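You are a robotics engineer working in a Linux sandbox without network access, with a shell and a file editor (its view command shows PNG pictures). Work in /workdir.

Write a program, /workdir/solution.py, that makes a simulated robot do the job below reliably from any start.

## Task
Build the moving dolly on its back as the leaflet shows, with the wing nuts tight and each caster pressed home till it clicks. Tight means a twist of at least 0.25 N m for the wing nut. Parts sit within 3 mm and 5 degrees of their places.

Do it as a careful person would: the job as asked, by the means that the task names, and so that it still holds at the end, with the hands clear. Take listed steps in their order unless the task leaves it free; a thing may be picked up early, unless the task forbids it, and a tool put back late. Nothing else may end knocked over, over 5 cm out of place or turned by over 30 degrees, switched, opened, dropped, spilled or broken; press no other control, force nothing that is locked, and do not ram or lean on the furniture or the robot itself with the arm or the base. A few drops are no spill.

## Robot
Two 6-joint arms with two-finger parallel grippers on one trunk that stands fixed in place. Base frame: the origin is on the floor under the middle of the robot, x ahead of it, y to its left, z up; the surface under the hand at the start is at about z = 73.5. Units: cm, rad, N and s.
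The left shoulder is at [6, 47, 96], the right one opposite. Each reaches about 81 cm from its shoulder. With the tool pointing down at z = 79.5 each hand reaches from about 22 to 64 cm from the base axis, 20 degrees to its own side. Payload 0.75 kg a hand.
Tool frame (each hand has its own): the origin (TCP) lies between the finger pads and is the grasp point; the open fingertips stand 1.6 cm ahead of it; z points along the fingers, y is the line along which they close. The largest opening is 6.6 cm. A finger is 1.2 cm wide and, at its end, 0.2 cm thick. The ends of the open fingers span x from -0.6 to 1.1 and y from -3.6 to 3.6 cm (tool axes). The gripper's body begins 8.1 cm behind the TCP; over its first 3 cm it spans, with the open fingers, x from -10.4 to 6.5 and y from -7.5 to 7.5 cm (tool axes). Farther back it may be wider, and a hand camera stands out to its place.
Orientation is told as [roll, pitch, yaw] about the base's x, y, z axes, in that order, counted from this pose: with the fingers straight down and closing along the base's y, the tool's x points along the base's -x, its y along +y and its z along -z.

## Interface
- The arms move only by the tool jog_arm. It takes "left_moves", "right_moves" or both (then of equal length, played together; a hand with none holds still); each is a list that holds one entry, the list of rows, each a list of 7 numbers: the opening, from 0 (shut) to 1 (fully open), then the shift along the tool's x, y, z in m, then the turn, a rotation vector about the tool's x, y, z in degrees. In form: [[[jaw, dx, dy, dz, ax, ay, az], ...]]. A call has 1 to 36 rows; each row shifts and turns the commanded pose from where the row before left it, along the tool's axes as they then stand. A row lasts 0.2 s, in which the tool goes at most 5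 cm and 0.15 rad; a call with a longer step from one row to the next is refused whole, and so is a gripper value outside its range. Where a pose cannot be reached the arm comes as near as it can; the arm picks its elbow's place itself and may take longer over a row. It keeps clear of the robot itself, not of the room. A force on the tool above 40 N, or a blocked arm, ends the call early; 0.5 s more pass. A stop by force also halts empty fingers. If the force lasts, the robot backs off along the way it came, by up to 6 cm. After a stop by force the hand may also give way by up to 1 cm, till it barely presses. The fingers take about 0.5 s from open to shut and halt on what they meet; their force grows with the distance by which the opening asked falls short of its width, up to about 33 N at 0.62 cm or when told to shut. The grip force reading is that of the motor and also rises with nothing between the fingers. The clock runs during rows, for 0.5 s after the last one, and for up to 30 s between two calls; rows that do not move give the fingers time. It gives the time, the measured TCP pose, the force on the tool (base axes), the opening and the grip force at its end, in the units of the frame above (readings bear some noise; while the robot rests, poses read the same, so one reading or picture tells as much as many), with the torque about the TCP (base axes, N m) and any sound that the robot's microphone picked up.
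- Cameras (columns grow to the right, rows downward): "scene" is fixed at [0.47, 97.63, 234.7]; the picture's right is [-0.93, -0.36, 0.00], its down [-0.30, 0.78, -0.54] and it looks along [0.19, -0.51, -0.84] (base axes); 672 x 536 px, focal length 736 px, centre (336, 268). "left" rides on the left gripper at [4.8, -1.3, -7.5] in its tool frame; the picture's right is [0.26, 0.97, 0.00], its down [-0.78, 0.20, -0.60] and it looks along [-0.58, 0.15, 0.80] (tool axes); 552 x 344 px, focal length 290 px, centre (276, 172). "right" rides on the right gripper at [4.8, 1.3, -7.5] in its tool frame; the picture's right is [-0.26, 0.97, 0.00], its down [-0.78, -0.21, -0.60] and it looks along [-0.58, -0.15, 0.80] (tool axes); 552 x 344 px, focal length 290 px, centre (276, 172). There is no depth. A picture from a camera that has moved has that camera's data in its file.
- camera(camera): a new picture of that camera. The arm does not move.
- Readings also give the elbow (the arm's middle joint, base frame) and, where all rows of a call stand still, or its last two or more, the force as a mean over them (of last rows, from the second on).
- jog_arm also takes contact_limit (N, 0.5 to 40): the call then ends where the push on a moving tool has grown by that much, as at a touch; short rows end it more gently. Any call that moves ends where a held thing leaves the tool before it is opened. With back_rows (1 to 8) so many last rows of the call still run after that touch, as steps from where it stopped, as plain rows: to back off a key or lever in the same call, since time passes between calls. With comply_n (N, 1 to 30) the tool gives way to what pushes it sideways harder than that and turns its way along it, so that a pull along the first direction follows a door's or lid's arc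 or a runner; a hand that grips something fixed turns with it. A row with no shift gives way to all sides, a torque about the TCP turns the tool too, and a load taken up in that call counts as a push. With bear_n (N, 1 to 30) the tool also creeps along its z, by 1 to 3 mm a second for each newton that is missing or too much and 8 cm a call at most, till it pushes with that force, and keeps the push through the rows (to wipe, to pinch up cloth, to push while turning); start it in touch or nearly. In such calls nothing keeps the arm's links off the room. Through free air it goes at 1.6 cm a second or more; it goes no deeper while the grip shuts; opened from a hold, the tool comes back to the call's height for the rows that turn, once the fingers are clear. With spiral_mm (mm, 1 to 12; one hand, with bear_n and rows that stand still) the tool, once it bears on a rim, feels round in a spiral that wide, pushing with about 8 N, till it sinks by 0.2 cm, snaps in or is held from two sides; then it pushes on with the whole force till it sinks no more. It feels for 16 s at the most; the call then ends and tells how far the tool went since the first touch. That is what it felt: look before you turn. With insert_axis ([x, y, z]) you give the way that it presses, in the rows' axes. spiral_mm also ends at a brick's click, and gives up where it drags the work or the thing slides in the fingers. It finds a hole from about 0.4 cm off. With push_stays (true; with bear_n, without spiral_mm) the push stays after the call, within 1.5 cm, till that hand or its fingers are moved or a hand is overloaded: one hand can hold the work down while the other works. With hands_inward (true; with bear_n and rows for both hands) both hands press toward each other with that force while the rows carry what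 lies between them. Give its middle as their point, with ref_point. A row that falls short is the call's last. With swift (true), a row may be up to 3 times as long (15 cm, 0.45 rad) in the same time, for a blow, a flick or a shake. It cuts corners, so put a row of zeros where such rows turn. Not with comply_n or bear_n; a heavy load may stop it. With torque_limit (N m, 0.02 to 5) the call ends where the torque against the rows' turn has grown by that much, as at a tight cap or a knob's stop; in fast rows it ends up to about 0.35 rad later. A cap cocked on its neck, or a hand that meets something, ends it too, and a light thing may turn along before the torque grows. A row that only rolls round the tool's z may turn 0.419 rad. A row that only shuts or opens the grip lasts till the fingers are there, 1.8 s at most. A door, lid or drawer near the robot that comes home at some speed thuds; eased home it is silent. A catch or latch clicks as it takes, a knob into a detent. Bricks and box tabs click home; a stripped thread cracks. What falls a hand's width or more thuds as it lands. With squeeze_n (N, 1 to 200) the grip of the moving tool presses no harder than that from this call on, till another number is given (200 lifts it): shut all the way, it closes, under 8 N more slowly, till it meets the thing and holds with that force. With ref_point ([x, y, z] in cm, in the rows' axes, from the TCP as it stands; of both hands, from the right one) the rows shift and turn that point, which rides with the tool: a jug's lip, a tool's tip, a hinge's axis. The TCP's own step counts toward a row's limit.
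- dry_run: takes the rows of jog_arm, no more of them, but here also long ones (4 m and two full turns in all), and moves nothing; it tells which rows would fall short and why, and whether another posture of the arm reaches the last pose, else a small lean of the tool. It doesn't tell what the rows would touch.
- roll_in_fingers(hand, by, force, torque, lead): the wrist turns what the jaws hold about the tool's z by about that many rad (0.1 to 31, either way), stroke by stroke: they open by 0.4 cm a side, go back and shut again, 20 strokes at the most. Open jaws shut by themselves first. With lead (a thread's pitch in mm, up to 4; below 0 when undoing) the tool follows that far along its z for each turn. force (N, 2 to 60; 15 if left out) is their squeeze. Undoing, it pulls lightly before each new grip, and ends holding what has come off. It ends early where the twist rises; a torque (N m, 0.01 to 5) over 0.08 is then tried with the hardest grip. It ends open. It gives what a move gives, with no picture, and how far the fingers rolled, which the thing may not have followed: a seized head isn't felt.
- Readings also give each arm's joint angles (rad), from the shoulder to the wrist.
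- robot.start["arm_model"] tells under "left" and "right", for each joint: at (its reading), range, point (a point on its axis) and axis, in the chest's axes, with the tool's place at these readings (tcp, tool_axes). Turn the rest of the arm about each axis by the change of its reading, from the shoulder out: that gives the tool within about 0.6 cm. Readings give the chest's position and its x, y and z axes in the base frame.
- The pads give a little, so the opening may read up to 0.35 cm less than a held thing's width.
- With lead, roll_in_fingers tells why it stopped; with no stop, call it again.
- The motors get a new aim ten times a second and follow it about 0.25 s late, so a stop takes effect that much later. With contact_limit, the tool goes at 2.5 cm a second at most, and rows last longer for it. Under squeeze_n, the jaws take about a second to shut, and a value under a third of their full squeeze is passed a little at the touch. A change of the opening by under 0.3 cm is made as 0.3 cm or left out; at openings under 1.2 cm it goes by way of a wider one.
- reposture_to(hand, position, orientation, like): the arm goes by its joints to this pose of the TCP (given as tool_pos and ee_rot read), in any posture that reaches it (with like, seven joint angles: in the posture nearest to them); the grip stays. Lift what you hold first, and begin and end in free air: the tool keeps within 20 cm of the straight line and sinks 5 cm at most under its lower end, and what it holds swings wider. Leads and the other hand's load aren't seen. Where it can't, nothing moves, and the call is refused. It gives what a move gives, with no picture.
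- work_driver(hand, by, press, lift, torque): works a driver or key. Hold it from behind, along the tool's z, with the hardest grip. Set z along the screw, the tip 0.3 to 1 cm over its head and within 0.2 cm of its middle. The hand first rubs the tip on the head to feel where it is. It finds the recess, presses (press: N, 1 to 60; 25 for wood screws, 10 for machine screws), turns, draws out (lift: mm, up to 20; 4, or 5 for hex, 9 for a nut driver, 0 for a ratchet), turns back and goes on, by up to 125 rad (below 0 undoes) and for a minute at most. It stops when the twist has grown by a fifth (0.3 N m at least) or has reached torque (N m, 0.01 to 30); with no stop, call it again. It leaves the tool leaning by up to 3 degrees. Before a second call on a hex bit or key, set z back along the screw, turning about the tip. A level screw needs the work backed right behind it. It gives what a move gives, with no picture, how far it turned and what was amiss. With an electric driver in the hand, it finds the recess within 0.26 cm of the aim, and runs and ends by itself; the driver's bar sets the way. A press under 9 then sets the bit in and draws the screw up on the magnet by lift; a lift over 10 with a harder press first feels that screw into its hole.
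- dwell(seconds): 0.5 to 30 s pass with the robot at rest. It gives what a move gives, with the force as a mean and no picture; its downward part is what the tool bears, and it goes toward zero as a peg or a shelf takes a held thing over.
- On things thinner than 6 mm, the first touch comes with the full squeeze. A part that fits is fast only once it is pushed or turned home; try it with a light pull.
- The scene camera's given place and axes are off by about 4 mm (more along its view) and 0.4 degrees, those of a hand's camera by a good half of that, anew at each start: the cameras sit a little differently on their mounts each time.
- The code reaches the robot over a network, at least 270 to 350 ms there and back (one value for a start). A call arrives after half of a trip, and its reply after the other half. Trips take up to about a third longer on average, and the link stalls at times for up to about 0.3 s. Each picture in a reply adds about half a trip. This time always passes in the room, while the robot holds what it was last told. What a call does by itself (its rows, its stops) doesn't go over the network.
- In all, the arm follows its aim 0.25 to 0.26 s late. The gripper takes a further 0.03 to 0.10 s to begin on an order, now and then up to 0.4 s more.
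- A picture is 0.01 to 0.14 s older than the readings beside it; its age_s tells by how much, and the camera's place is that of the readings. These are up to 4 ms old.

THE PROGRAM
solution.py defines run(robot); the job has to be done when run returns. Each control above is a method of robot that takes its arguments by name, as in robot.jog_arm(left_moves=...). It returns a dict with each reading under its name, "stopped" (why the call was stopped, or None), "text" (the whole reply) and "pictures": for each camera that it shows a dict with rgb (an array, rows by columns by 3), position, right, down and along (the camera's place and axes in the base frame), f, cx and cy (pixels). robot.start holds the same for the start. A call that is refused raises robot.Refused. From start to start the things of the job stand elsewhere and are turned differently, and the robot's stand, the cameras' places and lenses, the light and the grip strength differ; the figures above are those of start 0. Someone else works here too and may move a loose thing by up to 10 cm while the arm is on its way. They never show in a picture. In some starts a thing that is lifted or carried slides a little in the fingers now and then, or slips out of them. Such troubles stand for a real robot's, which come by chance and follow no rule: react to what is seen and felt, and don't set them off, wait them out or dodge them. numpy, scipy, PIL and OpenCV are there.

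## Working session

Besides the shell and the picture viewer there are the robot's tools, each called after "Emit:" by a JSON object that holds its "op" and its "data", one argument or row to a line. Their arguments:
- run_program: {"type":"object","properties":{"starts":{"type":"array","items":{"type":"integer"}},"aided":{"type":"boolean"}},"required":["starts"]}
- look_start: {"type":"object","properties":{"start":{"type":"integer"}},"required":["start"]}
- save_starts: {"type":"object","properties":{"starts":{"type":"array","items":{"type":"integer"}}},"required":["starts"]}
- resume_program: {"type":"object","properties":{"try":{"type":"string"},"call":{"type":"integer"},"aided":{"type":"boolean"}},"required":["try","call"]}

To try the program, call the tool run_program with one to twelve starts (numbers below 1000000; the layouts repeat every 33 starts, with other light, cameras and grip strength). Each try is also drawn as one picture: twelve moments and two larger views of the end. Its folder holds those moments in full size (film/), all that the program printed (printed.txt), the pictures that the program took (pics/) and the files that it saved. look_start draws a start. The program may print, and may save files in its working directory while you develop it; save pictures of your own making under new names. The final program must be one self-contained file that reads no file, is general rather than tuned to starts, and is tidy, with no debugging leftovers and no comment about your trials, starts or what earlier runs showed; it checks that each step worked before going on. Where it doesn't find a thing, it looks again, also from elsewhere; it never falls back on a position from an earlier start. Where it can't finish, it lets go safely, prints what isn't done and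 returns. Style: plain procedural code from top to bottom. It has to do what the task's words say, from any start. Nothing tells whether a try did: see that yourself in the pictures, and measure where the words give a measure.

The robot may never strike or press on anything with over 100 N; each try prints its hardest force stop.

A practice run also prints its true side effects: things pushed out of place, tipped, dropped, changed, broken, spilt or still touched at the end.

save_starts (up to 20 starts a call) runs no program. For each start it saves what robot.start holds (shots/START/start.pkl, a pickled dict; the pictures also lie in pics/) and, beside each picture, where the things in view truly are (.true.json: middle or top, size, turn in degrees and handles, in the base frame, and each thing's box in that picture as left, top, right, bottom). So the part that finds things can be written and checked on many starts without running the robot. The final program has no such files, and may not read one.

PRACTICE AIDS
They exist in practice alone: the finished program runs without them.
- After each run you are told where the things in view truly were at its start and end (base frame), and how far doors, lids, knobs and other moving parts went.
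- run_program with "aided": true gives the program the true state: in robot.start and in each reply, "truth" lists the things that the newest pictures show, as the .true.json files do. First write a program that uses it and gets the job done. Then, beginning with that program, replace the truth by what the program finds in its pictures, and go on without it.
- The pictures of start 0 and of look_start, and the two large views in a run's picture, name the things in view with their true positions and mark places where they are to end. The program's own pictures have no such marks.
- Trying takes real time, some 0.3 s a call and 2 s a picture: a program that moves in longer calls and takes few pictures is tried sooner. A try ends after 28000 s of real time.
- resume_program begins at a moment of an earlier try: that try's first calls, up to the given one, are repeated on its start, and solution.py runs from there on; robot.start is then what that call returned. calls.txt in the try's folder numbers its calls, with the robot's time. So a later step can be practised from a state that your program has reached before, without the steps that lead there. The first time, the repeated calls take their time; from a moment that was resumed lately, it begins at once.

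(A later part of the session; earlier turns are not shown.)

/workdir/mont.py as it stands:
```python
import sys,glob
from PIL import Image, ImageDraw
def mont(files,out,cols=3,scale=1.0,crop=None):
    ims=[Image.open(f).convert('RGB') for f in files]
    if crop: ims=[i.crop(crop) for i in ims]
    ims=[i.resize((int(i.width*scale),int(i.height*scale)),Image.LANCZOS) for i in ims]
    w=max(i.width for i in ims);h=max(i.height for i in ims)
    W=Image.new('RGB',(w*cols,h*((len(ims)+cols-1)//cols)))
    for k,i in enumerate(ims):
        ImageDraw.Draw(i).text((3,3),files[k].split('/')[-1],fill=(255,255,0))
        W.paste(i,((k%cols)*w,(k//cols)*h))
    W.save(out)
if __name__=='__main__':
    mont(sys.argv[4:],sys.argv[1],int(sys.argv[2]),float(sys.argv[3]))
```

View /workdir/v/a.png

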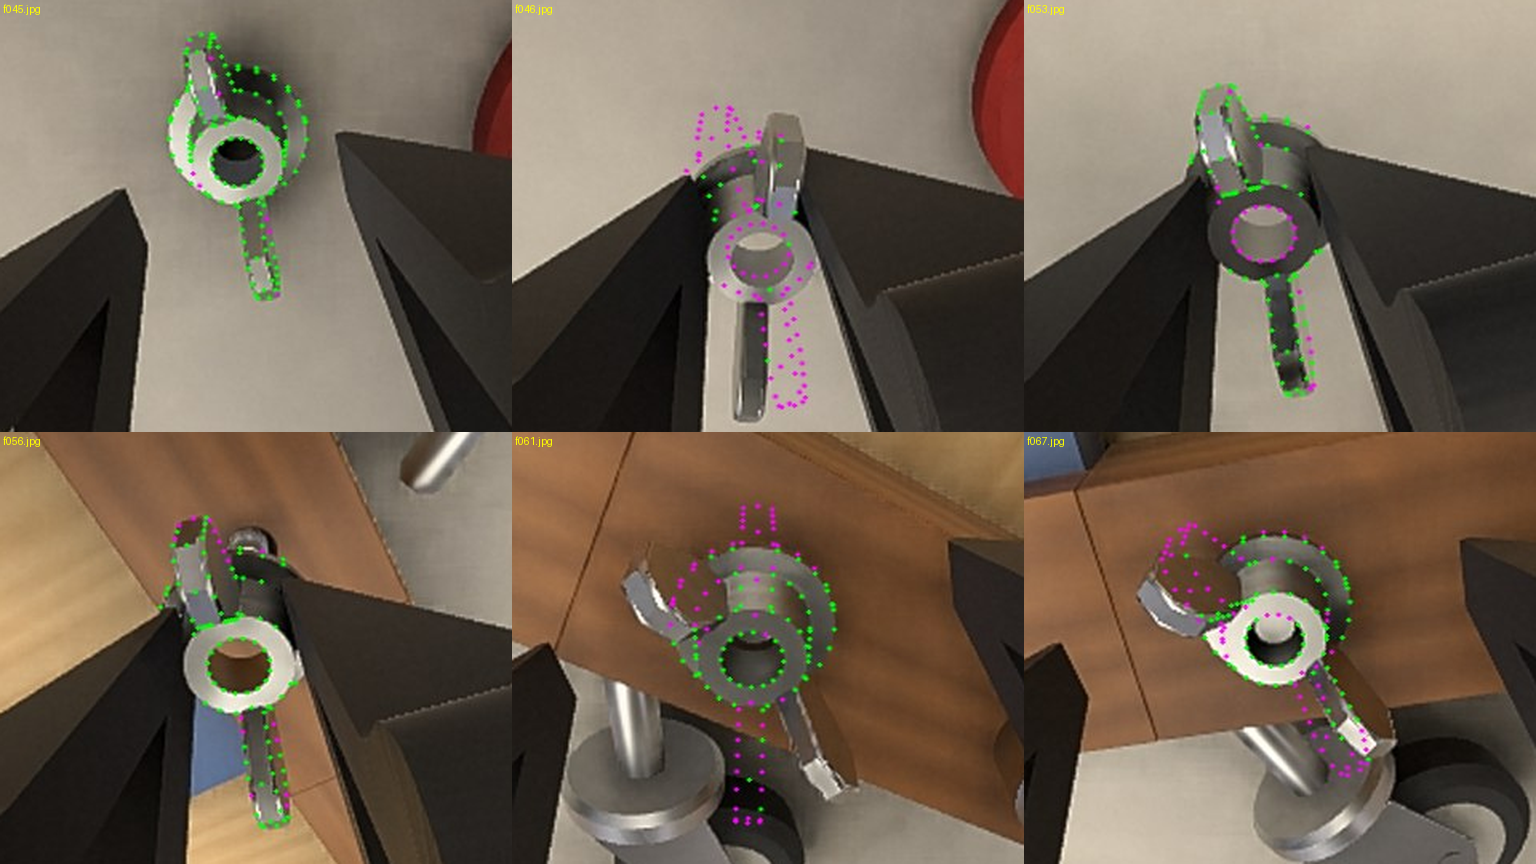

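```bash
cd /workdir && awk '/STATE done7/{f=1} /STATE done8/{f=0} f' runs/021_start3/trace.txt | grep -v "^refit\|^view .* take_in\|^nudged\|^travel\|^rejected" | cut -c1-150 | sed -n 14,50p; awk '/STATE done11/{f=1} /STATE done12/{f=0} f' runs/021_start3/trace.txt | grep -v "^refit\|^nudged\|^travel\|^rejected" | cut -c1-150 | sed -n 1,28p
```

```text
   r1428 [61.43 -49.73 75.73] off[0.00 -0.01 0.00] w5.22/4 F[-4 -0 1] Mz-0.08 [0.7 -0.5] 
   r1429 [61.39 -49.60 79.66] off[-0.02 0.05 -0.53] w5.22/4 F[-0 0 -5] Mz0.03 [-0.9 -1.1] 
view 163 grip ring 0.93/51
slid [-0.109, -0.03, 0.09, 0.001, -0.02, -0.0]
seat cost 0.7
   r1434 [57.42 -13.62 85.05] off[-0.03 -0.04 0.36] w5.22/3 F[2 1 2] Mz-0.01 [0.8 0.9] 
view 164 grip ring 0.91/51
slid [-0.02, -0.003, 0.036, -0.002, -0.007, 0.0]
view 165 assembly deck 0.00/0 rail 0.00/0 spine 0.00/0 rail 1.00/11
deck moved [0.065, -0.002, 0.013, -0.0, 0.0, -0.002]
   r1436 [57.49 -13.75 82.82] off[0.09 0.17 0.27] w5.22/4 F[-5 -3 0] Mz0.01 [0.8 0.3] 
view 166 grip ring 0.87/51
slid [-0.009, -0.005, -0.001, -0.001, 0.004, 0.0]
view 167 assembly deck 0.00/0 rail 0.00/0 spine 0.00/0 rail 0.92/37
deck moved [-0.028, 0.094, 0.043, -0.0, -0.0, 0.001]
   r1438 [57.67 -13.82 82.59] off[0.04 0.02 0.20] w5.22/4 F[-15 -9 0] Mz0.02 [1.0 -0.3] 
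   r1440 [57.93 -13.65 81.65] off[0.13 0.02 0.43] w5.22/3 F[-0 -0 2] Mz0.00 [1.0 0.9] 
lower [-0.291, -0.135, 1.327, 0.006, -0.011, -0.008] -0.6
   r1442 [58.03 -13.65 81.53] off[0.21 0.01 0.56] w5.22/2 F[1 0 2] Mz-0.02 [1.0 1.0] 
lower [-0.397, -0.138, 1.208, 0.004, -0.007, -0.008] -0.2
   r1443 [58.10 -13.64 81.34] off[0.23 -0.01 0.52] w5.22/4 F[2 1 5] Mz-0.02 [1.2 1.3] 
lower [-0.462, -0.152, 1.019, 0.001, -0.004, -0.01] 2.3
   r1445 [58.18 -13.63 80.99] off[0.31 0.01 0.50] w5.33/3 F[-1 -1 5] Mz-0.01 [1.3 1.4] 
lower [-0.549, -0.166, 0.67, -0.001, -0.001, -0.012] 2.7
   r1446 [58.15 -13.61 80.39] off[0.24 0.04 0.45] w5.33/3 F[3 2 4] Mz-0.01 [1.1 1.2] 
lower [-0.523, -0.184, 0.069, 0.001, 0.0, -0.01] 1.3
view 168 grip ring 0.37/45
slid [0.24, 0.11, -0.02, -0.005, -0.01, 0.001]
view 169 grip ring 0.45/43
slid [0.289, 0.09, -0.197, -0.0, 0.03, 0.002]
view 170 grip ring 0.85/39
slid [0.417, 0.035, -0.632, 0.015, 0.115, -0.001]
view 171 assembly deck 0.00/0 rail 0.00/0 spine 0.00/0 rail 0.59/61
deck moved [0.033, 0.039, 0.008, 0.0, -0.0, 0.002]
down [0.18, 0.047, 0.421, 0.07, -0.097, -0.012] 0.77
STATE ring8 in call 530
   r1448 [57.98 -13.60 79.86] off[0.16 0.06 0.22] w6.59/0 F[4 2 2] Mz0.05 [0.9 1.1] 
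STATE done11 call 665
PLAN caster [ 59.26 -37.6   76.92] right cost 5.9 width 1.9 roll 0.00 lean 21 None
   l1680 [27.01 51.91 99.98] off[0.11 -0.07 -0.00] w6.59/0 F[4 0 1] Mz-0.01 [-0.8 1.0] 
   r1684 [57.82 -41.05 87.10] off[-0.30 -0.04 -0.22] w6.59/0 F[-9 -0 1] Mz0.08 [1.0 -1.1] 
view 236 take_in 
view 237 refit caster 0.60/97
moved [-0.01  0.18 -0.04  0.06  0.   -0.05]
MISHAPS 1
PLAN caster [ 59.08 -37.71  76.94] right cost 1.0 width 5.0 roll 0.00 lean 20 None
   r1692 [57.67 -36.70 85.83] off[0.02 -0.10 -0.01] w6.59/0 F[10 2 -2] Mz-0.02 [-0.9 1.1] 
view 238 take_in 
view 239 refit caster 0.85/139
moved [-0.03  0.01  0.02  0.    0.01 -0.  ]
   r1694 [57.95 -36.68 84.00] off[-0.19 -0.05 -0.04] w6.59/0 F[-7 -2 1] Mz-0.03 [0.9 -1.1] 
view 240 refit caster 0.82/139
moved [ 0.   -0.    0.01 -0.   -0.    0.  ]
   r1696 [58.65 -36.56 82.81] off[-0.01 0.03 0.00] w6.59/0 F[-8 -1 1] Mz-0.04 [0.8 -1.2] 
   r1698 [59.01 -36.51 81.64] off[-0.03 0.12 -0.00] w6.59/0 F[-8 -2 2] Mz-0.06 [1.0 -1.1] 
   r1700 [59.16 -36.63 81.67] off[-0.12 -0.03 -0.04] w4.90/30 F[-10 -2 3] Mz0.00 [1.1 -1.0] 
   r1701 [59.16 -36.56 86.11] off[0.04 0.02 -0.03] w4.90/30 F[0 0 -6] Mz0.04 [-0.9 -1.1] 
view 241 grip caster 0.76/120
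slid [-0.098, -0.004, 0.056, 0.003, -0.001, -0.004]
seat cost 0.3
   r1705 [56.48 -13.21 89.74] off[0.00 -0.19 -0.14] w4.90/31 F[-12 -7 -2] Mz0.01 [1.1 -0.7] 
view 242 grip caster 0.81/118
slid [-0.002, -0.004, 0.004, 0.004, -0.001, 0.004]
view 243 assembly deck 0.33/3 rail 0.00/0 spine 0.84/51 rail 0.93/29 ring 0.00/0 ring 0.86/12 ring 0.00/0 ring 0.00/0
deck moved [-0.044, -0.002, -0.008, 0.0, 0.0, 0.001]
```

```bash
cd /workdir && python3 - <<'E'
from mont import mont
r='runs/021_start3/f%03d.jpg'
mont([r%k for k in (165,167,170,171,173,237)],'v/a.png',3,0.75)
E
grep -n "^inspect\|view 17[23]" runs/021_start3/trace.txt | sed -n 15,22p | cut -c1-150
```

```text
1048:view 172 assembly deck 0.71/7 rail 0.00/0 spine 1.00/30 rail 0.91/94
1050:inspect [-0.015, 0.004, 0.026, -0.001, 0.0, -0.007] 0.77/57 astray 0.03
1051:inspect [0.074, 0.051, 0.415, 0.062, -0.06, -0.002] 0.90/58 astray 0.66
1052:view 173 inspect ring 0.90/58
1117:inspect [0.033, -0.029, 0.033, -0.001, 0.001, -0.021] 0.81/53 astray 0.06
1118:inspect [0.052, -0.011, 0.124, 0.032, -0.024, -0.02] 0.88/52 astray 0.24
1180:inspect [0.073, -0.049, -0.023, 0.0, 0.0, -0.002] 0.81/58 astray 0.09
1181:inspect [0.037, 0.019, 0.255, 0.045, 0.017, -0.003] 0.83/58 astray 0.39
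```

View /workdir/v/a.png

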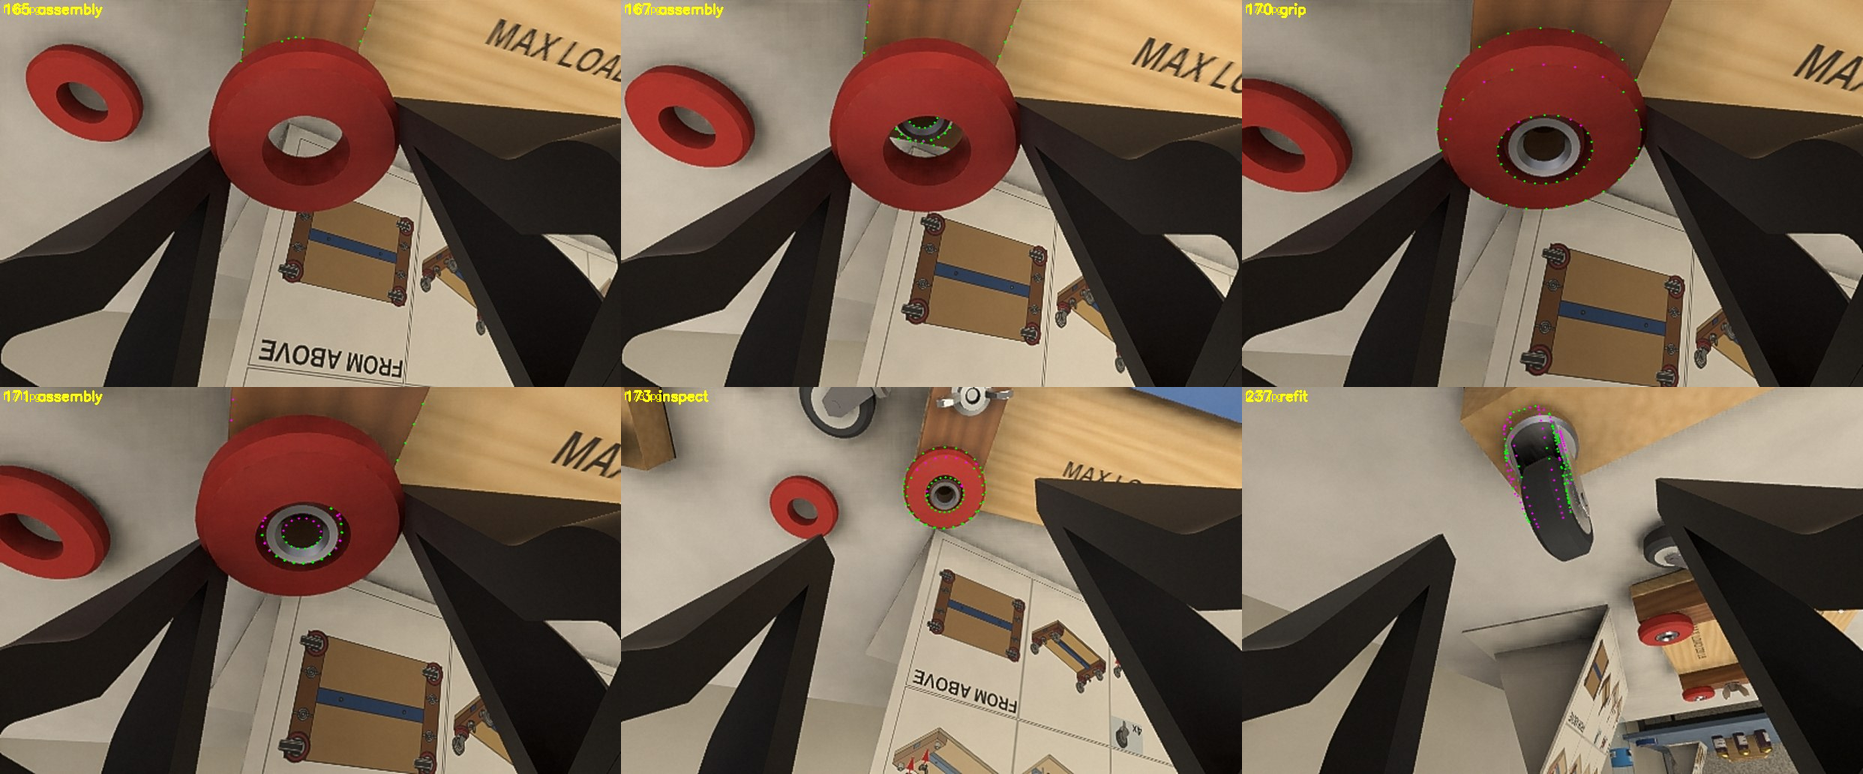

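```bash
cd /workdir && F='^refit\|^nudged\|^travel\|^rejected\|take_in\|^deck moved'; awk '/STATE caster15 in/{f=1} /STATE done15/{f=0} f' runs/021_start3/trace.txt | grep -v "$F" | cut -c1-130 | head -14; echo; awk '/STATE caster15 in/{f=1} /STATE done15/{f=0} f' runs/022_start12/trace.txt | grep -v "$F" | cut -c1-130 | head -12; echo; awk '/STATE done10/{f=1} /STATE done11/{f=0} f' runs/022_start12/trace.txt | grep -v "$F" | cut -c1-130 | sed -n 8,52p
```

```text
STATE caster15 in call 854
   r2074 [36.26 18.43 83.70] off[0.28 0.45 1.81] w4.86/29 F[-3 -5 5] Mz-0.15 [1.3 1.4] 
   r2075 [36.22 18.40 83.68] off[0.47 0.64 2.55] w4.86/30 F[1 1 6] Mz-0.09 [1.4 1.7] 
   r2077 [36.23 18.36 83.66] off[0.58 0.90 3.35] w4.86/30 F[-2 -5 12] Mz-0.22 [1.8 2.0] 
   r2078 [36.23 18.32 83.66] off[0.75 1.15 4.15] w4.86/29 F[3 5 13] Mz-0.14 [1.9 2.4] 
   r2079 [36.20 18.27 83.58] off[0.88 1.39 4.85] w4.82/29 F[3 3 16] Mz-0.18 [2.1 2.6] 
   r2081 [36.13 18.15 83.74] off[-0.07 -0.29 -0.77] w4.82/29 F[-15 -22 -6] Mz-0.73 [-0.4 -1.3] heard: snap
   r2082 [36.25 18.55 84.77] off[-0.04 0.15 0.28] w6.01/0 F[-5 -6 -1] Mz0.03 [0.0 -0.9] 
   r2084 [36.58 15.36 87.77] off[-0.06 0.14 0.00] w6.01/0 F[10 14 -2] Mz0.17 [-0.7 1.0] 
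   r2090 [36.37 12.41 88.03] off[0.25 -0.19 -0.03] w6.59/0 F[0 1 -5] Mz-0.08 [-1.0 -1.1] 
view 313 assembly deck 1.00/3 rail 0.96/94 spine 0.83/47 rail 0.00/0 ring 0.00/0 ring 0.00/0 ring 0.85/34 ring 0.98/28
inspect [-0.028, -0.007, 0.049, -0.001, 0.001, 0.031] 0.80/146 astray 0.06
inspect [0.095, 0.194, 0.001, 0.049, -0.032, 0.033] 0.81/148 astray 0.38
view 314 inspect caster 0.81/148

STATE caster15 in call 807
   r1857 [34.29 19.67 83.84] off[0.32 0.55 1.77] w4.88/33 F[6 9 9] Mz0.16 [1.5 2.1] 
   r1858 [34.28 19.67 83.83] off[0.52 0.80 2.73] w4.88/33 F[2 4 12] Mz-0.05 [1.8 2.3] 
   r1859 [34.25 19.63 83.80] off[0.70 1.01 3.55] w4.88/32 F[3 6 15] Mz0.04 [2.0 2.6] 
   r1860 [34.25 19.60 83.81] off[0.92 1.30 4.41] w4.88/33 F[2 4 18] Mz-0.11 [2.3 2.9] 
   r1861 [34.24 19.58 83.75] off[1.10 1.59 5.17] w4.88/33 F[6 15 17] Mz0.27 [2.1 3.0] heard: snap
   r1864 [34.26 19.52 83.87] off[0.01 -0.05 -0.05] w4.88/33 F[-9 -16 -4] Mz-0.43 [0.0 -1.1] 
   r1865 [34.32 19.68 84.30] off[0.01 0.07 0.11] w6.00/0 F[-6 -9 0] Mz-0.03 [0.7 -0.2] 
   r1867 [34.16 16.78 88.00] off[0.14 0.31 0.52] w6.00/0 F[8 14 -2] Mz0.08 [-0.8 1.0] 
   r1873 [27.84 13.06 90.84] off[-0.15 -0.30 -1.15] w6.60/0 F[2 9 -3] Mz-0.03 [-1.0 -0.4] 
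view 272 assembly deck 0.92/24 rail 0.00/0 rail 0.99/112 ring 0.00/0 ring 0.00/0 ring 0.94/31 spine 0.93/97 ring 0.97/41
inspect [-0.038, 0.026, 0.162, 0.003, -0.0, 0.052] 0.78/153 astray 0.17

view 183 refit ring 0.98/44
moved [-0.    0.01  0.01 -0.    0.    0.  ]
   r1453 [71.89 -37.58 76.29] off[-0.11 -0.04 0.09] w6.56/0 F[-11 0 4] Mz-0.01 [1.0 -1.0] 
   r1454 [72.81 -36.90 75.25] off[0.00 0.00 0.00] w6.56/0 F[-11 0 4] Mz-0.15 [1.0 -0.7] 
   r1456 [72.85 -36.88 75.22] off[-0.01 -0.02 -0.02] w5.40/4 F[-7 0 3] Mz-0.08 [1.0 -0.0] 
   r1458 [72.91 -36.82 79.64] off[0.10 -0.05 -0.03] w5.40/4 F[14 0 -6] Mz-0.13 [-1.0 0.7] 
view 184 grip ring 0.79/36
slid [-0.103, -0.026, 0.073, 0.001, -0.005, -0.001]
seat cost inf
seat cost inf
seat cost inf
seat cost inf
   r1463 [51.07 -56.37 78.41] off[0.06 -0.05 0.22] w5.40/5 F[1 0 2] Mz-0.03 [1.0 1.1] 
view 185 grip ring 0.97/36
slid [-0.039, -0.015, 0.074, 0.001, -0.006, -0.001]
   r1464 [51.02 -56.39 76.06] off[-0.17 0.10 -0.10] w5.40/4 F[-6 3 2] Mz0.19 [0.9 -1.1] 
   r1466 [51.23 -56.52 75.39] off[0.00 0.00 0.00] w5.40/4 F[-5 1 3] Mz0.16 [1.0 -0.8] 
   r1468 [51.21 -56.53 75.36] off[-0.05 0.02 -0.02] w6.60/0 F[0 1 -0] Mz0.00 [0.3 -0.0] 
   r1470 [49.97 -59.33 78.48] off[-0.05 0.09 -0.22] w6.60/0 F[1 -0 -5] Mz-0.15 [-1.0 -1.0] 
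view 186 refit ring 0.98/45
moved [ 0.09  0.08 -0.13  0.   -0.   -0.  ]
MISHAPS 1
PLAN ring [ 51.44 -56.09  74.07] right cost 6.7 width 5.6 roll 0.00 lean 0 [29.5 -2.  74.2]
   r1475 [51.49 -55.61 80.11] off[-0.13 0.07 0.27] w6.60/0 F[-7 2 2] Mz-0.01 [1.0 -1.1] 
view 188 refit ring 0.96/64
moved [-0.   -0.   -0.02  0.    0.    0.  ]
   r1478 [51.81 -55.90 77.95] off[0.00 0.00 0.00] w6.60/0 F[-8 2 2] Mz-0.03 [1.0 -1.1] 
view 189 refit ring 0.97/67
moved [ 0.02 -0.03 -0.   -0.    0.    0.  ]
   r1480 [51.72 -55.85 76.65] off[0.29 -0.09 0.27] w6.60/0 F[2 -1 2] Mz-0.03 [1.0 1.1] 
   r1482 [51.57 -55.76 75.43] off[0.01 -0.00 0.06] w6.60/0 F[2 -1 3] Mz0.02 [1.0 1.1] 
   r1484 [51.56 -55.74 75.26] off[0.19 -0.04 0.00] w5.48/3 F[4 -1 4] Mz-0.02 [1.1 1.4] 
   r1485 [51.44 -55.76 79.61] off[-0.11 0.02 -0.20] w5.48/3 F[-1 -0 -6] Mz0.01 [-1.1 -1.2] 
view 190 grip ring 0.90/59
slid [-0.059, -0.028, 0.09, 0.005, -0.024, 0.0]
   r1492 [29.61 -1.73 78.85] off[0.04 0.09 0.45] w5.48/3 F[1 1 2] Mz0.05 [0.9 1.0] 
view 191 grip ring 0.90/59
slid [-0.027, 0.003, 0.039, 0.001, -0.004, 0.0]
   r1494 [29.63 -2.02 76.16] off[-0.04 0.00 0.00] w5.48/2 F[-1 -3 2] Mz-0.01 [0.9 -0.0] 
   r1495 [29.67 -1.93 75.50] off[-0.10 -0.08 -0.08] w5.48/2 F[-5 -7 2] Mz-0.04 [1.0 -1.0] 
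   r1497 [29.67 -1.95 75.51] off[-0.01 -0.01 0.00] w6.58/0 F[-2 -5 0] Mz-0.03 [0.6 -0.7] 
   r1499 [29.97 -1.71 79.56] off[-0.06 -0.11 -0.67] w6.58/0 F[1 0 -5] Mz-0.03 [-1.0 -1.1] 
view 192 refit ring 0.93/64
moved [0.01 0.09 0.05 0.   0.   0.  ]
MISHAPS 1
```

```bash
cd /workdir && F='^refit\|^nudged\|^travel\|^rejected\|take_in\|^deck moved'; awk '/STATE done13/{f=1} /STATE caster14 in/{f=0} f' runs/021_start3/trace.txt | grep -v "$F" | cut -c1-120 | sed -n 8,100p
```

```text
moved [-0.03  0.01 -0.01  0.    0.   -0.  ]
   r1799 [54.54 -23.58 76.64] off[-0.00 -0.00 -0.00] w6.59/0 F[0 -0 3] Mz0.20 [1.1 1.1] 
   r1801 [54.35 -22.62 75.75] off[-0.01 0.00 0.00] w6.59/0 F[-10 -2 5] Mz0.10 [1.1 -1.0] 
   r1803 [54.47 -22.55 75.79] off[-0.00 -0.00 0.00] w4.93/30 F[-6 -1 2] Mz0.02 [0.8 -0.7] 
   r1804 [54.59 -22.52 80.16] off[0.23 0.05 -0.07] w4.93/31 F[11 2 -6] Mz-0.19 [-0.9 1.0] 
view 266 grip caster 0.72/107
slid [-0.012, -0.001, 0.094, -0.043, 0.005, 0.044]
   r1814 [28.29 3.48 80.59] off[0.11 0.13 0.19] w4.93/30 F[0 -1 2] Mz-0.05 [1.1 1.1] 
view 267 grip caster 0.88/100
slid [-0.003, 0.004, -0.013, -0.011, -0.004, 0.013]
   r1816 [28.06 4.19 79.95] off[-0.35 0.53 1.13] w4.93/29 F[-6 -5 11] Mz-0.07 [1.7 1.3] 
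   r1818 [28.57 3.86 79.33] off[0.37 -0.09 -0.05] w6.01/0 F[0 0 6] Mz0.22 [1.2 1.3] 
   r1819 [30.06 0.67 82.03] off[0.13 0.08 -0.27] w6.01/0 F[4 6 -5] Mz-0.18 [-1.0 0.9] 
view 268 refit caster 0.11/136
moved [ 0.27  0.18 -0.01 -0.01  0.04  0.02]
   r1826 [26.75 -52.09 100.21] off[-0.07 0.02 0.00] w6.59/0 F[5 -0 1] Mz-0.01 [-0.6 1.1] 
   l1830 [34.16 15.34 96.90] off[0.14 0.13 -0.01] w6.59/0 F[-5 4 -0] Mz-0.05 [1.0 -0.8] 
tumbled
found caster [28.78  7.26 75.5 ] score 0.81 match 0.89 seen 149 doubt 0.09 lean 98
PLAN caster [ 43.46 -44.53  75.47] right cost 26.8 width 0.9 roll 0.13 lean 22 [ 24.   -14.    75.45]
   l1845 [27.00 51.94 99.91] off[0.11 -0.10 -0.00] w6.59/0 F[4 0 -0] Mz0.04 [-0.8 0.7] 
   r1851 [44.27 -44.01 80.78] off[-0.21 -0.35 0.02] w6.59/0 F[-5 -2 1] Mz-0.11 [0.8 -1.1] 
view 271 refit caster 0.75/144
moved [ 0.   -0.01  0.    0.    0.    0.  ]
   r1856 [44.40 -44.15 79.07] off[0.14 0.05 0.07] w2.30/0 F[1 0 2] Mz-0.06 [0.7 0.7] 
view 272 refit caster 0.68/73
moved [ 0.04  0.04 -0.03  0.   -0.   -0.  ]
   r1859 [44.16 -44.47 77.93] off[0.02 0.20 0.10] w2.30/0 F[2 -0 3] Mz-0.12 [1.0 1.2] 
   r1860 [44.14 -44.98 76.62] off[0.03 0.01 0.06] w2.30/0 F[0 0 3] Mz-0.09 [1.0 0.8] 
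   r1862 [44.21 -45.05 76.63] off[0.03 -0.02 0.03] w1.01/30 F[1 1 4] Mz-0.08 [1.1 1.1] 
   r1863 [44.21 -45.06 81.04] off[0.05 0.02 -0.05] w0.97/29 F[-1 0 -6] Mz0.08 [-0.8 -1.1] 
view 273 grip caster 0.55/55
slid [-0.031, -0.065, -0.095, -0.004, 0.019, -0.009]
view 274 grip caster 0.61/55
slid [-0.059, -0.06, -0.121, -0.028, 0.026, -0.014]
view 275 grip caster 0.88/48
slid [-0.001, -0.009, -0.133, -0.125, 0.023, -0.028]
   r1869 [50.81 -26.74 79.51] off[0.04 -0.12 0.18] w0.97/30 F[-1 -0 1] Mz0.06 [0.9 0.6] 
view 276 grip caster 0.89/46
slid [0.005, 0.003, -0.001, 0.001, -0.0, 0.003]
   r1871 [50.81 -26.56 77.17] off[0.13 0.04 0.09] w0.97/30 F[2 1 2] Mz0.03 [1.0 1.1] 
   r1872 [50.83 -26.55 76.58] off[0.06 0.06 0.14] w0.97/30 F[0 -0 8] Mz0.02 [1.5 1.6] 
   r1874 [50.79 -26.58 76.39] off[-0.00 0.00 0.00] w1.98/0 F[-1 0 3] Mz-0.01 [1.1 1.0] 
   r1875 [51.04 -26.81 80.61] off[-0.18 -0.07 -0.26] w1.98/0 F[-1 0 -5] Mz-0.03 [-1.0 -1.2] 
view 277 refit caster 0.75/65
moved [-0.08  0.03  0.11 -0.04  0.02 -0.  ]
PLAN caster [28.78  7.26 75.5 ] left cost 18.9 width 5.0 roll 0.00 lean 11 [24.   -8.   75.45]
   r1883 [27.11 -51.94 100.40] off[0.22 0.05 0.24] w6.55/0 F[5 -1 0] Mz-0.02 [-1.0 1.0] 
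   l1890 [25.95 9.50 80.28] off[-0.09 0.29 0.02] w6.59/0 F[-4 4 3] Mz-0.06 [1.1 -0.6] 
view 279 refit caster 0.81/131
moved [-0.  0. -0. -0. -0. -0.]
   l1895 [25.73 9.05 78.58] off[0.11 -0.11 0.12] w6.59/0 F[1 -1 3] Mz-0.08 [1.0 1.1] 
view 280 refit caster 0.78/133
moved [-0.02 -0.05  0.02  0.01  0.    0.  ]
   l1897 [25.38 9.10 77.14] off[0.03 0.00 0.04] w6.59/0 F[0 0 3] Mz-0.05 [1.1 0.9] 
   l1899 [25.04 9.08 75.75] off[-0.03 0.04 0.00] w6.59/0 F[-1 3 2] Mz-0.09 [0.7 -0.6] 
   l1901 [25.01 9.00 75.74] off[0.00 -0.01 0.01] w4.86/30 F[1 1 6] Mz-0.02 [1.3 1.2] 
   l1903 [25.05 8.91 80.26] off[-0.01 -0.07 -0.00] w4.86/30 F[1 -1 -6] Mz0.03 [-1.0 -1.0] 
view 281 grip caster 0.74/106
slid [0.058, 0.014, -0.005, -0.002, 0.004, 0.001]
   l1913 [27.42 -5.77 78.72] off[-0.00 0.00 -0.00] w4.86/30 F[-3 11 -0] Mz0.02 [0.9 -0.9] 
view 282 grip caster 0.82/107
slid [0.004, -0.003, 0.009, 0.004, 0.003, -0.008]
   l1915 [27.46 -5.90 76.77] off[-0.06 -0.15 0.20] w4.86/30 F[-1 3 2] Mz0.01 [1.1 0.9] 
   l1916 [27.40 -5.79 75.84] off[-0.14 -0.10 0.12] w4.86/30 F[-3 8 3] Mz0.01 [1.1 0.1] 
   l1918 [27.54 -5.90 75.84] off[-0.03 0.03 0.02] w5.94/0 F[-5 11 3] Mz-0.06 [1.1 -0.6] 
   l1919 [26.98 -5.77 80.08] off[0.21 0.00 -0.03] w5.94/0 F[2 -4 -5] Mz-0.04 [-1.0 -1.0] 
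view 283 refit caster 0.88/117
moved [-0.41  0.11  0.15  0.06  0.02  0.18]
PLAN caster [24.11 -8.43 75.62] left cost 7.0 width 5.0 roll -0.13 lean 46 None
   l1930 [30.21 -4.21 79.23] off[-0.02 0.01 0.23] w6.59/0 F[-7 8 3] Mz0.11 [1.0 -0.6] 
view 285 refit caster 0.79/136
moved [ 0.  0.  0.  0. -0.  0.]
   l1937 [29.07 -4.97 77.56] off[-0.01 0.04 0.01] w6.59/0 F[-6 8 3] Mz-0.13 [1.0 -0.8] 
view 286 refit caster 0.73/131
moved [-0.02  0.03  0.   -0.    0.   -0.  ]
   l1939 [28.39 -5.56 76.75] off[0.03 0.03 0.01] w6.59/0 F[-4 6 3] Mz-0.16 [1.0 -0.2] 
   l1941 [27.67 -6.27 75.89] off[-0.02 0.02 0.01] w6.59/0 F[-5 9 4] Mz-0.14 [1.0 -0.7] 
   l1942 [27.66 -6.27 75.84] off[0.08 -0.13 0.15] w6.59/0 F[2 -4 -0] Mz-0.15 [0.4 0.8] 
   l1943 [27.60 -6.16 75.73] off[-0.02 -0.01 -0.00] w6.59/0 F[3 -5 -1] Mz-0.12 [0.3 0.9] 
   l1945 [27.54 -6.04 75.53] off[0.01 -0.01 -0.00] w4.90/30 F[3 -4 0] Mz-0.13 [0.5 1.0] 
   l1947 [27.62 -5.98 80.36] off[0.00 0.00 -0.00] w4.90/30 F[8 -10 -7] Mz0.16 [-1.0 0.4] 
view 287 grip caster 0.51/83
slid [-0.005, 0.104, 0.016, 0.023, -0.03, -0.011]
view 288 grip caster 0.84/79
slid [0.055, -0.037, -0.012, 0.076, 0.002, -0.054]
seat cost 2.0
   l1953 [56.44 20.33 88.89] off[-0.10 -0.12 -0.12] w4.90/30 F[1 -1 2] Mz0.18 [1.1 1.2] 
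view 289 grip caster 0.82/109
slid [-0.031, 0.041, 0.083, -0.002, -0.007, 0.001]
view 290 assembly deck 1.00/16 rail 0.91/69 spine 0.83/4 rail 0.00/0 ring 0.00/0 ring 0.00/0 ring 0.00/0 ring 0.66/29
   l1955 [56.42 20.53 87.56] off[0.10 0.26 -0.05] w4.90/30 F[-6 6 2] Mz-0.07 [1.1 -0.4] 
view 291 grip caster 0.77/110
```

```bash
cd /workdir && for r in 021_start3 022_start12; do awk '/torque grew/{s=$0; sub(/.*Mz/,"",s); printf "%s |", substr(s,1,5); f=1; next} /^stroke/{ if(f) print " ->",$0; f=0} f{s=$0; sub(/.*Mz/,"",s); printf " %s", substr(s,1,5)}' runs/$r/trace.txt; done; grep -h "^nut \[" runs/021_start3/trace.txt runs/022_start12/trace.txt | awk '{printf "%s ", $NF} END{print ""}'; grep -h "^view.* nut nut" runs/021_start3/trace.txt runs/022_start12/trace.txt | awk '{printf "%s ", $NF} END{print ""}'; cat runs/021_start3/printed.txt | head; tail -3 runs/021_start3/calls.txt
```

```text
0.00  | 0.22  0.31  0.35  0.40  0.40  0.50  -> stroke 9 height 0.02 True
-0.04 | -0.01 0.20  0.26  0.39  0.39  0.45  0.52  -> stroke 9 height 0.02 True
-0.03 | -0.02 0.12  0.36  0.41  0.45  0.48  -> stroke 9 height 0.00 True
0.04  | 0.14  0.31  0.37  0.40  0.42  0.53  -> stroke 9 height 0.02 True
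0.00  | 0.18  0.31  0.34  0.36  0.43  0.46  -> stroke 9 height 0.01 True
0.00  | 0.13  0.25  0.30  0.40  0.43  0.45  0.49  -> stroke 9 height -0.00 True
0.01  | 0.14  0.32  0.39  0.40  0.48  -> stroke 9 height 0.01 True
0.00  | 0.03  0.20  0.39  0.45  0.49  -> stroke 9 height 0.01 True
0.58 0.37 0.19 -0.01 0.56 0.35 0.17 -0.02 0.60 0.39 0.22 0.03 0.64 0.36 0.22 0.01 0.56 0.33 0.15 -0.03 0.52 0.32 0.13 -0.06 0.55 0.41 0.23 0.05 0.52 0.39 0.20 0.02 
0.64/89 0.75/90 0.74/92 0.73/94 0.73/90 0.63/87 0.67/89 0.71/94 0.81/97 0.65/98 0.83/98 0.83/99 0.79/101 0.76/96 0.64/102 0.73/98 0.85/91 0.81/94 0.78/91 0.68/96 0.87/90 0.75/90 0.75/92 0.73/97 0.60/100 0.79/98 0.68/101 0.64/104 0.82/103 0.67/101 0.68/101 0.76/100 
The dolly is built.
970 2090.0 s jog_arm
971 2090.4 s camera
972 2097.5 s jog_arm
```

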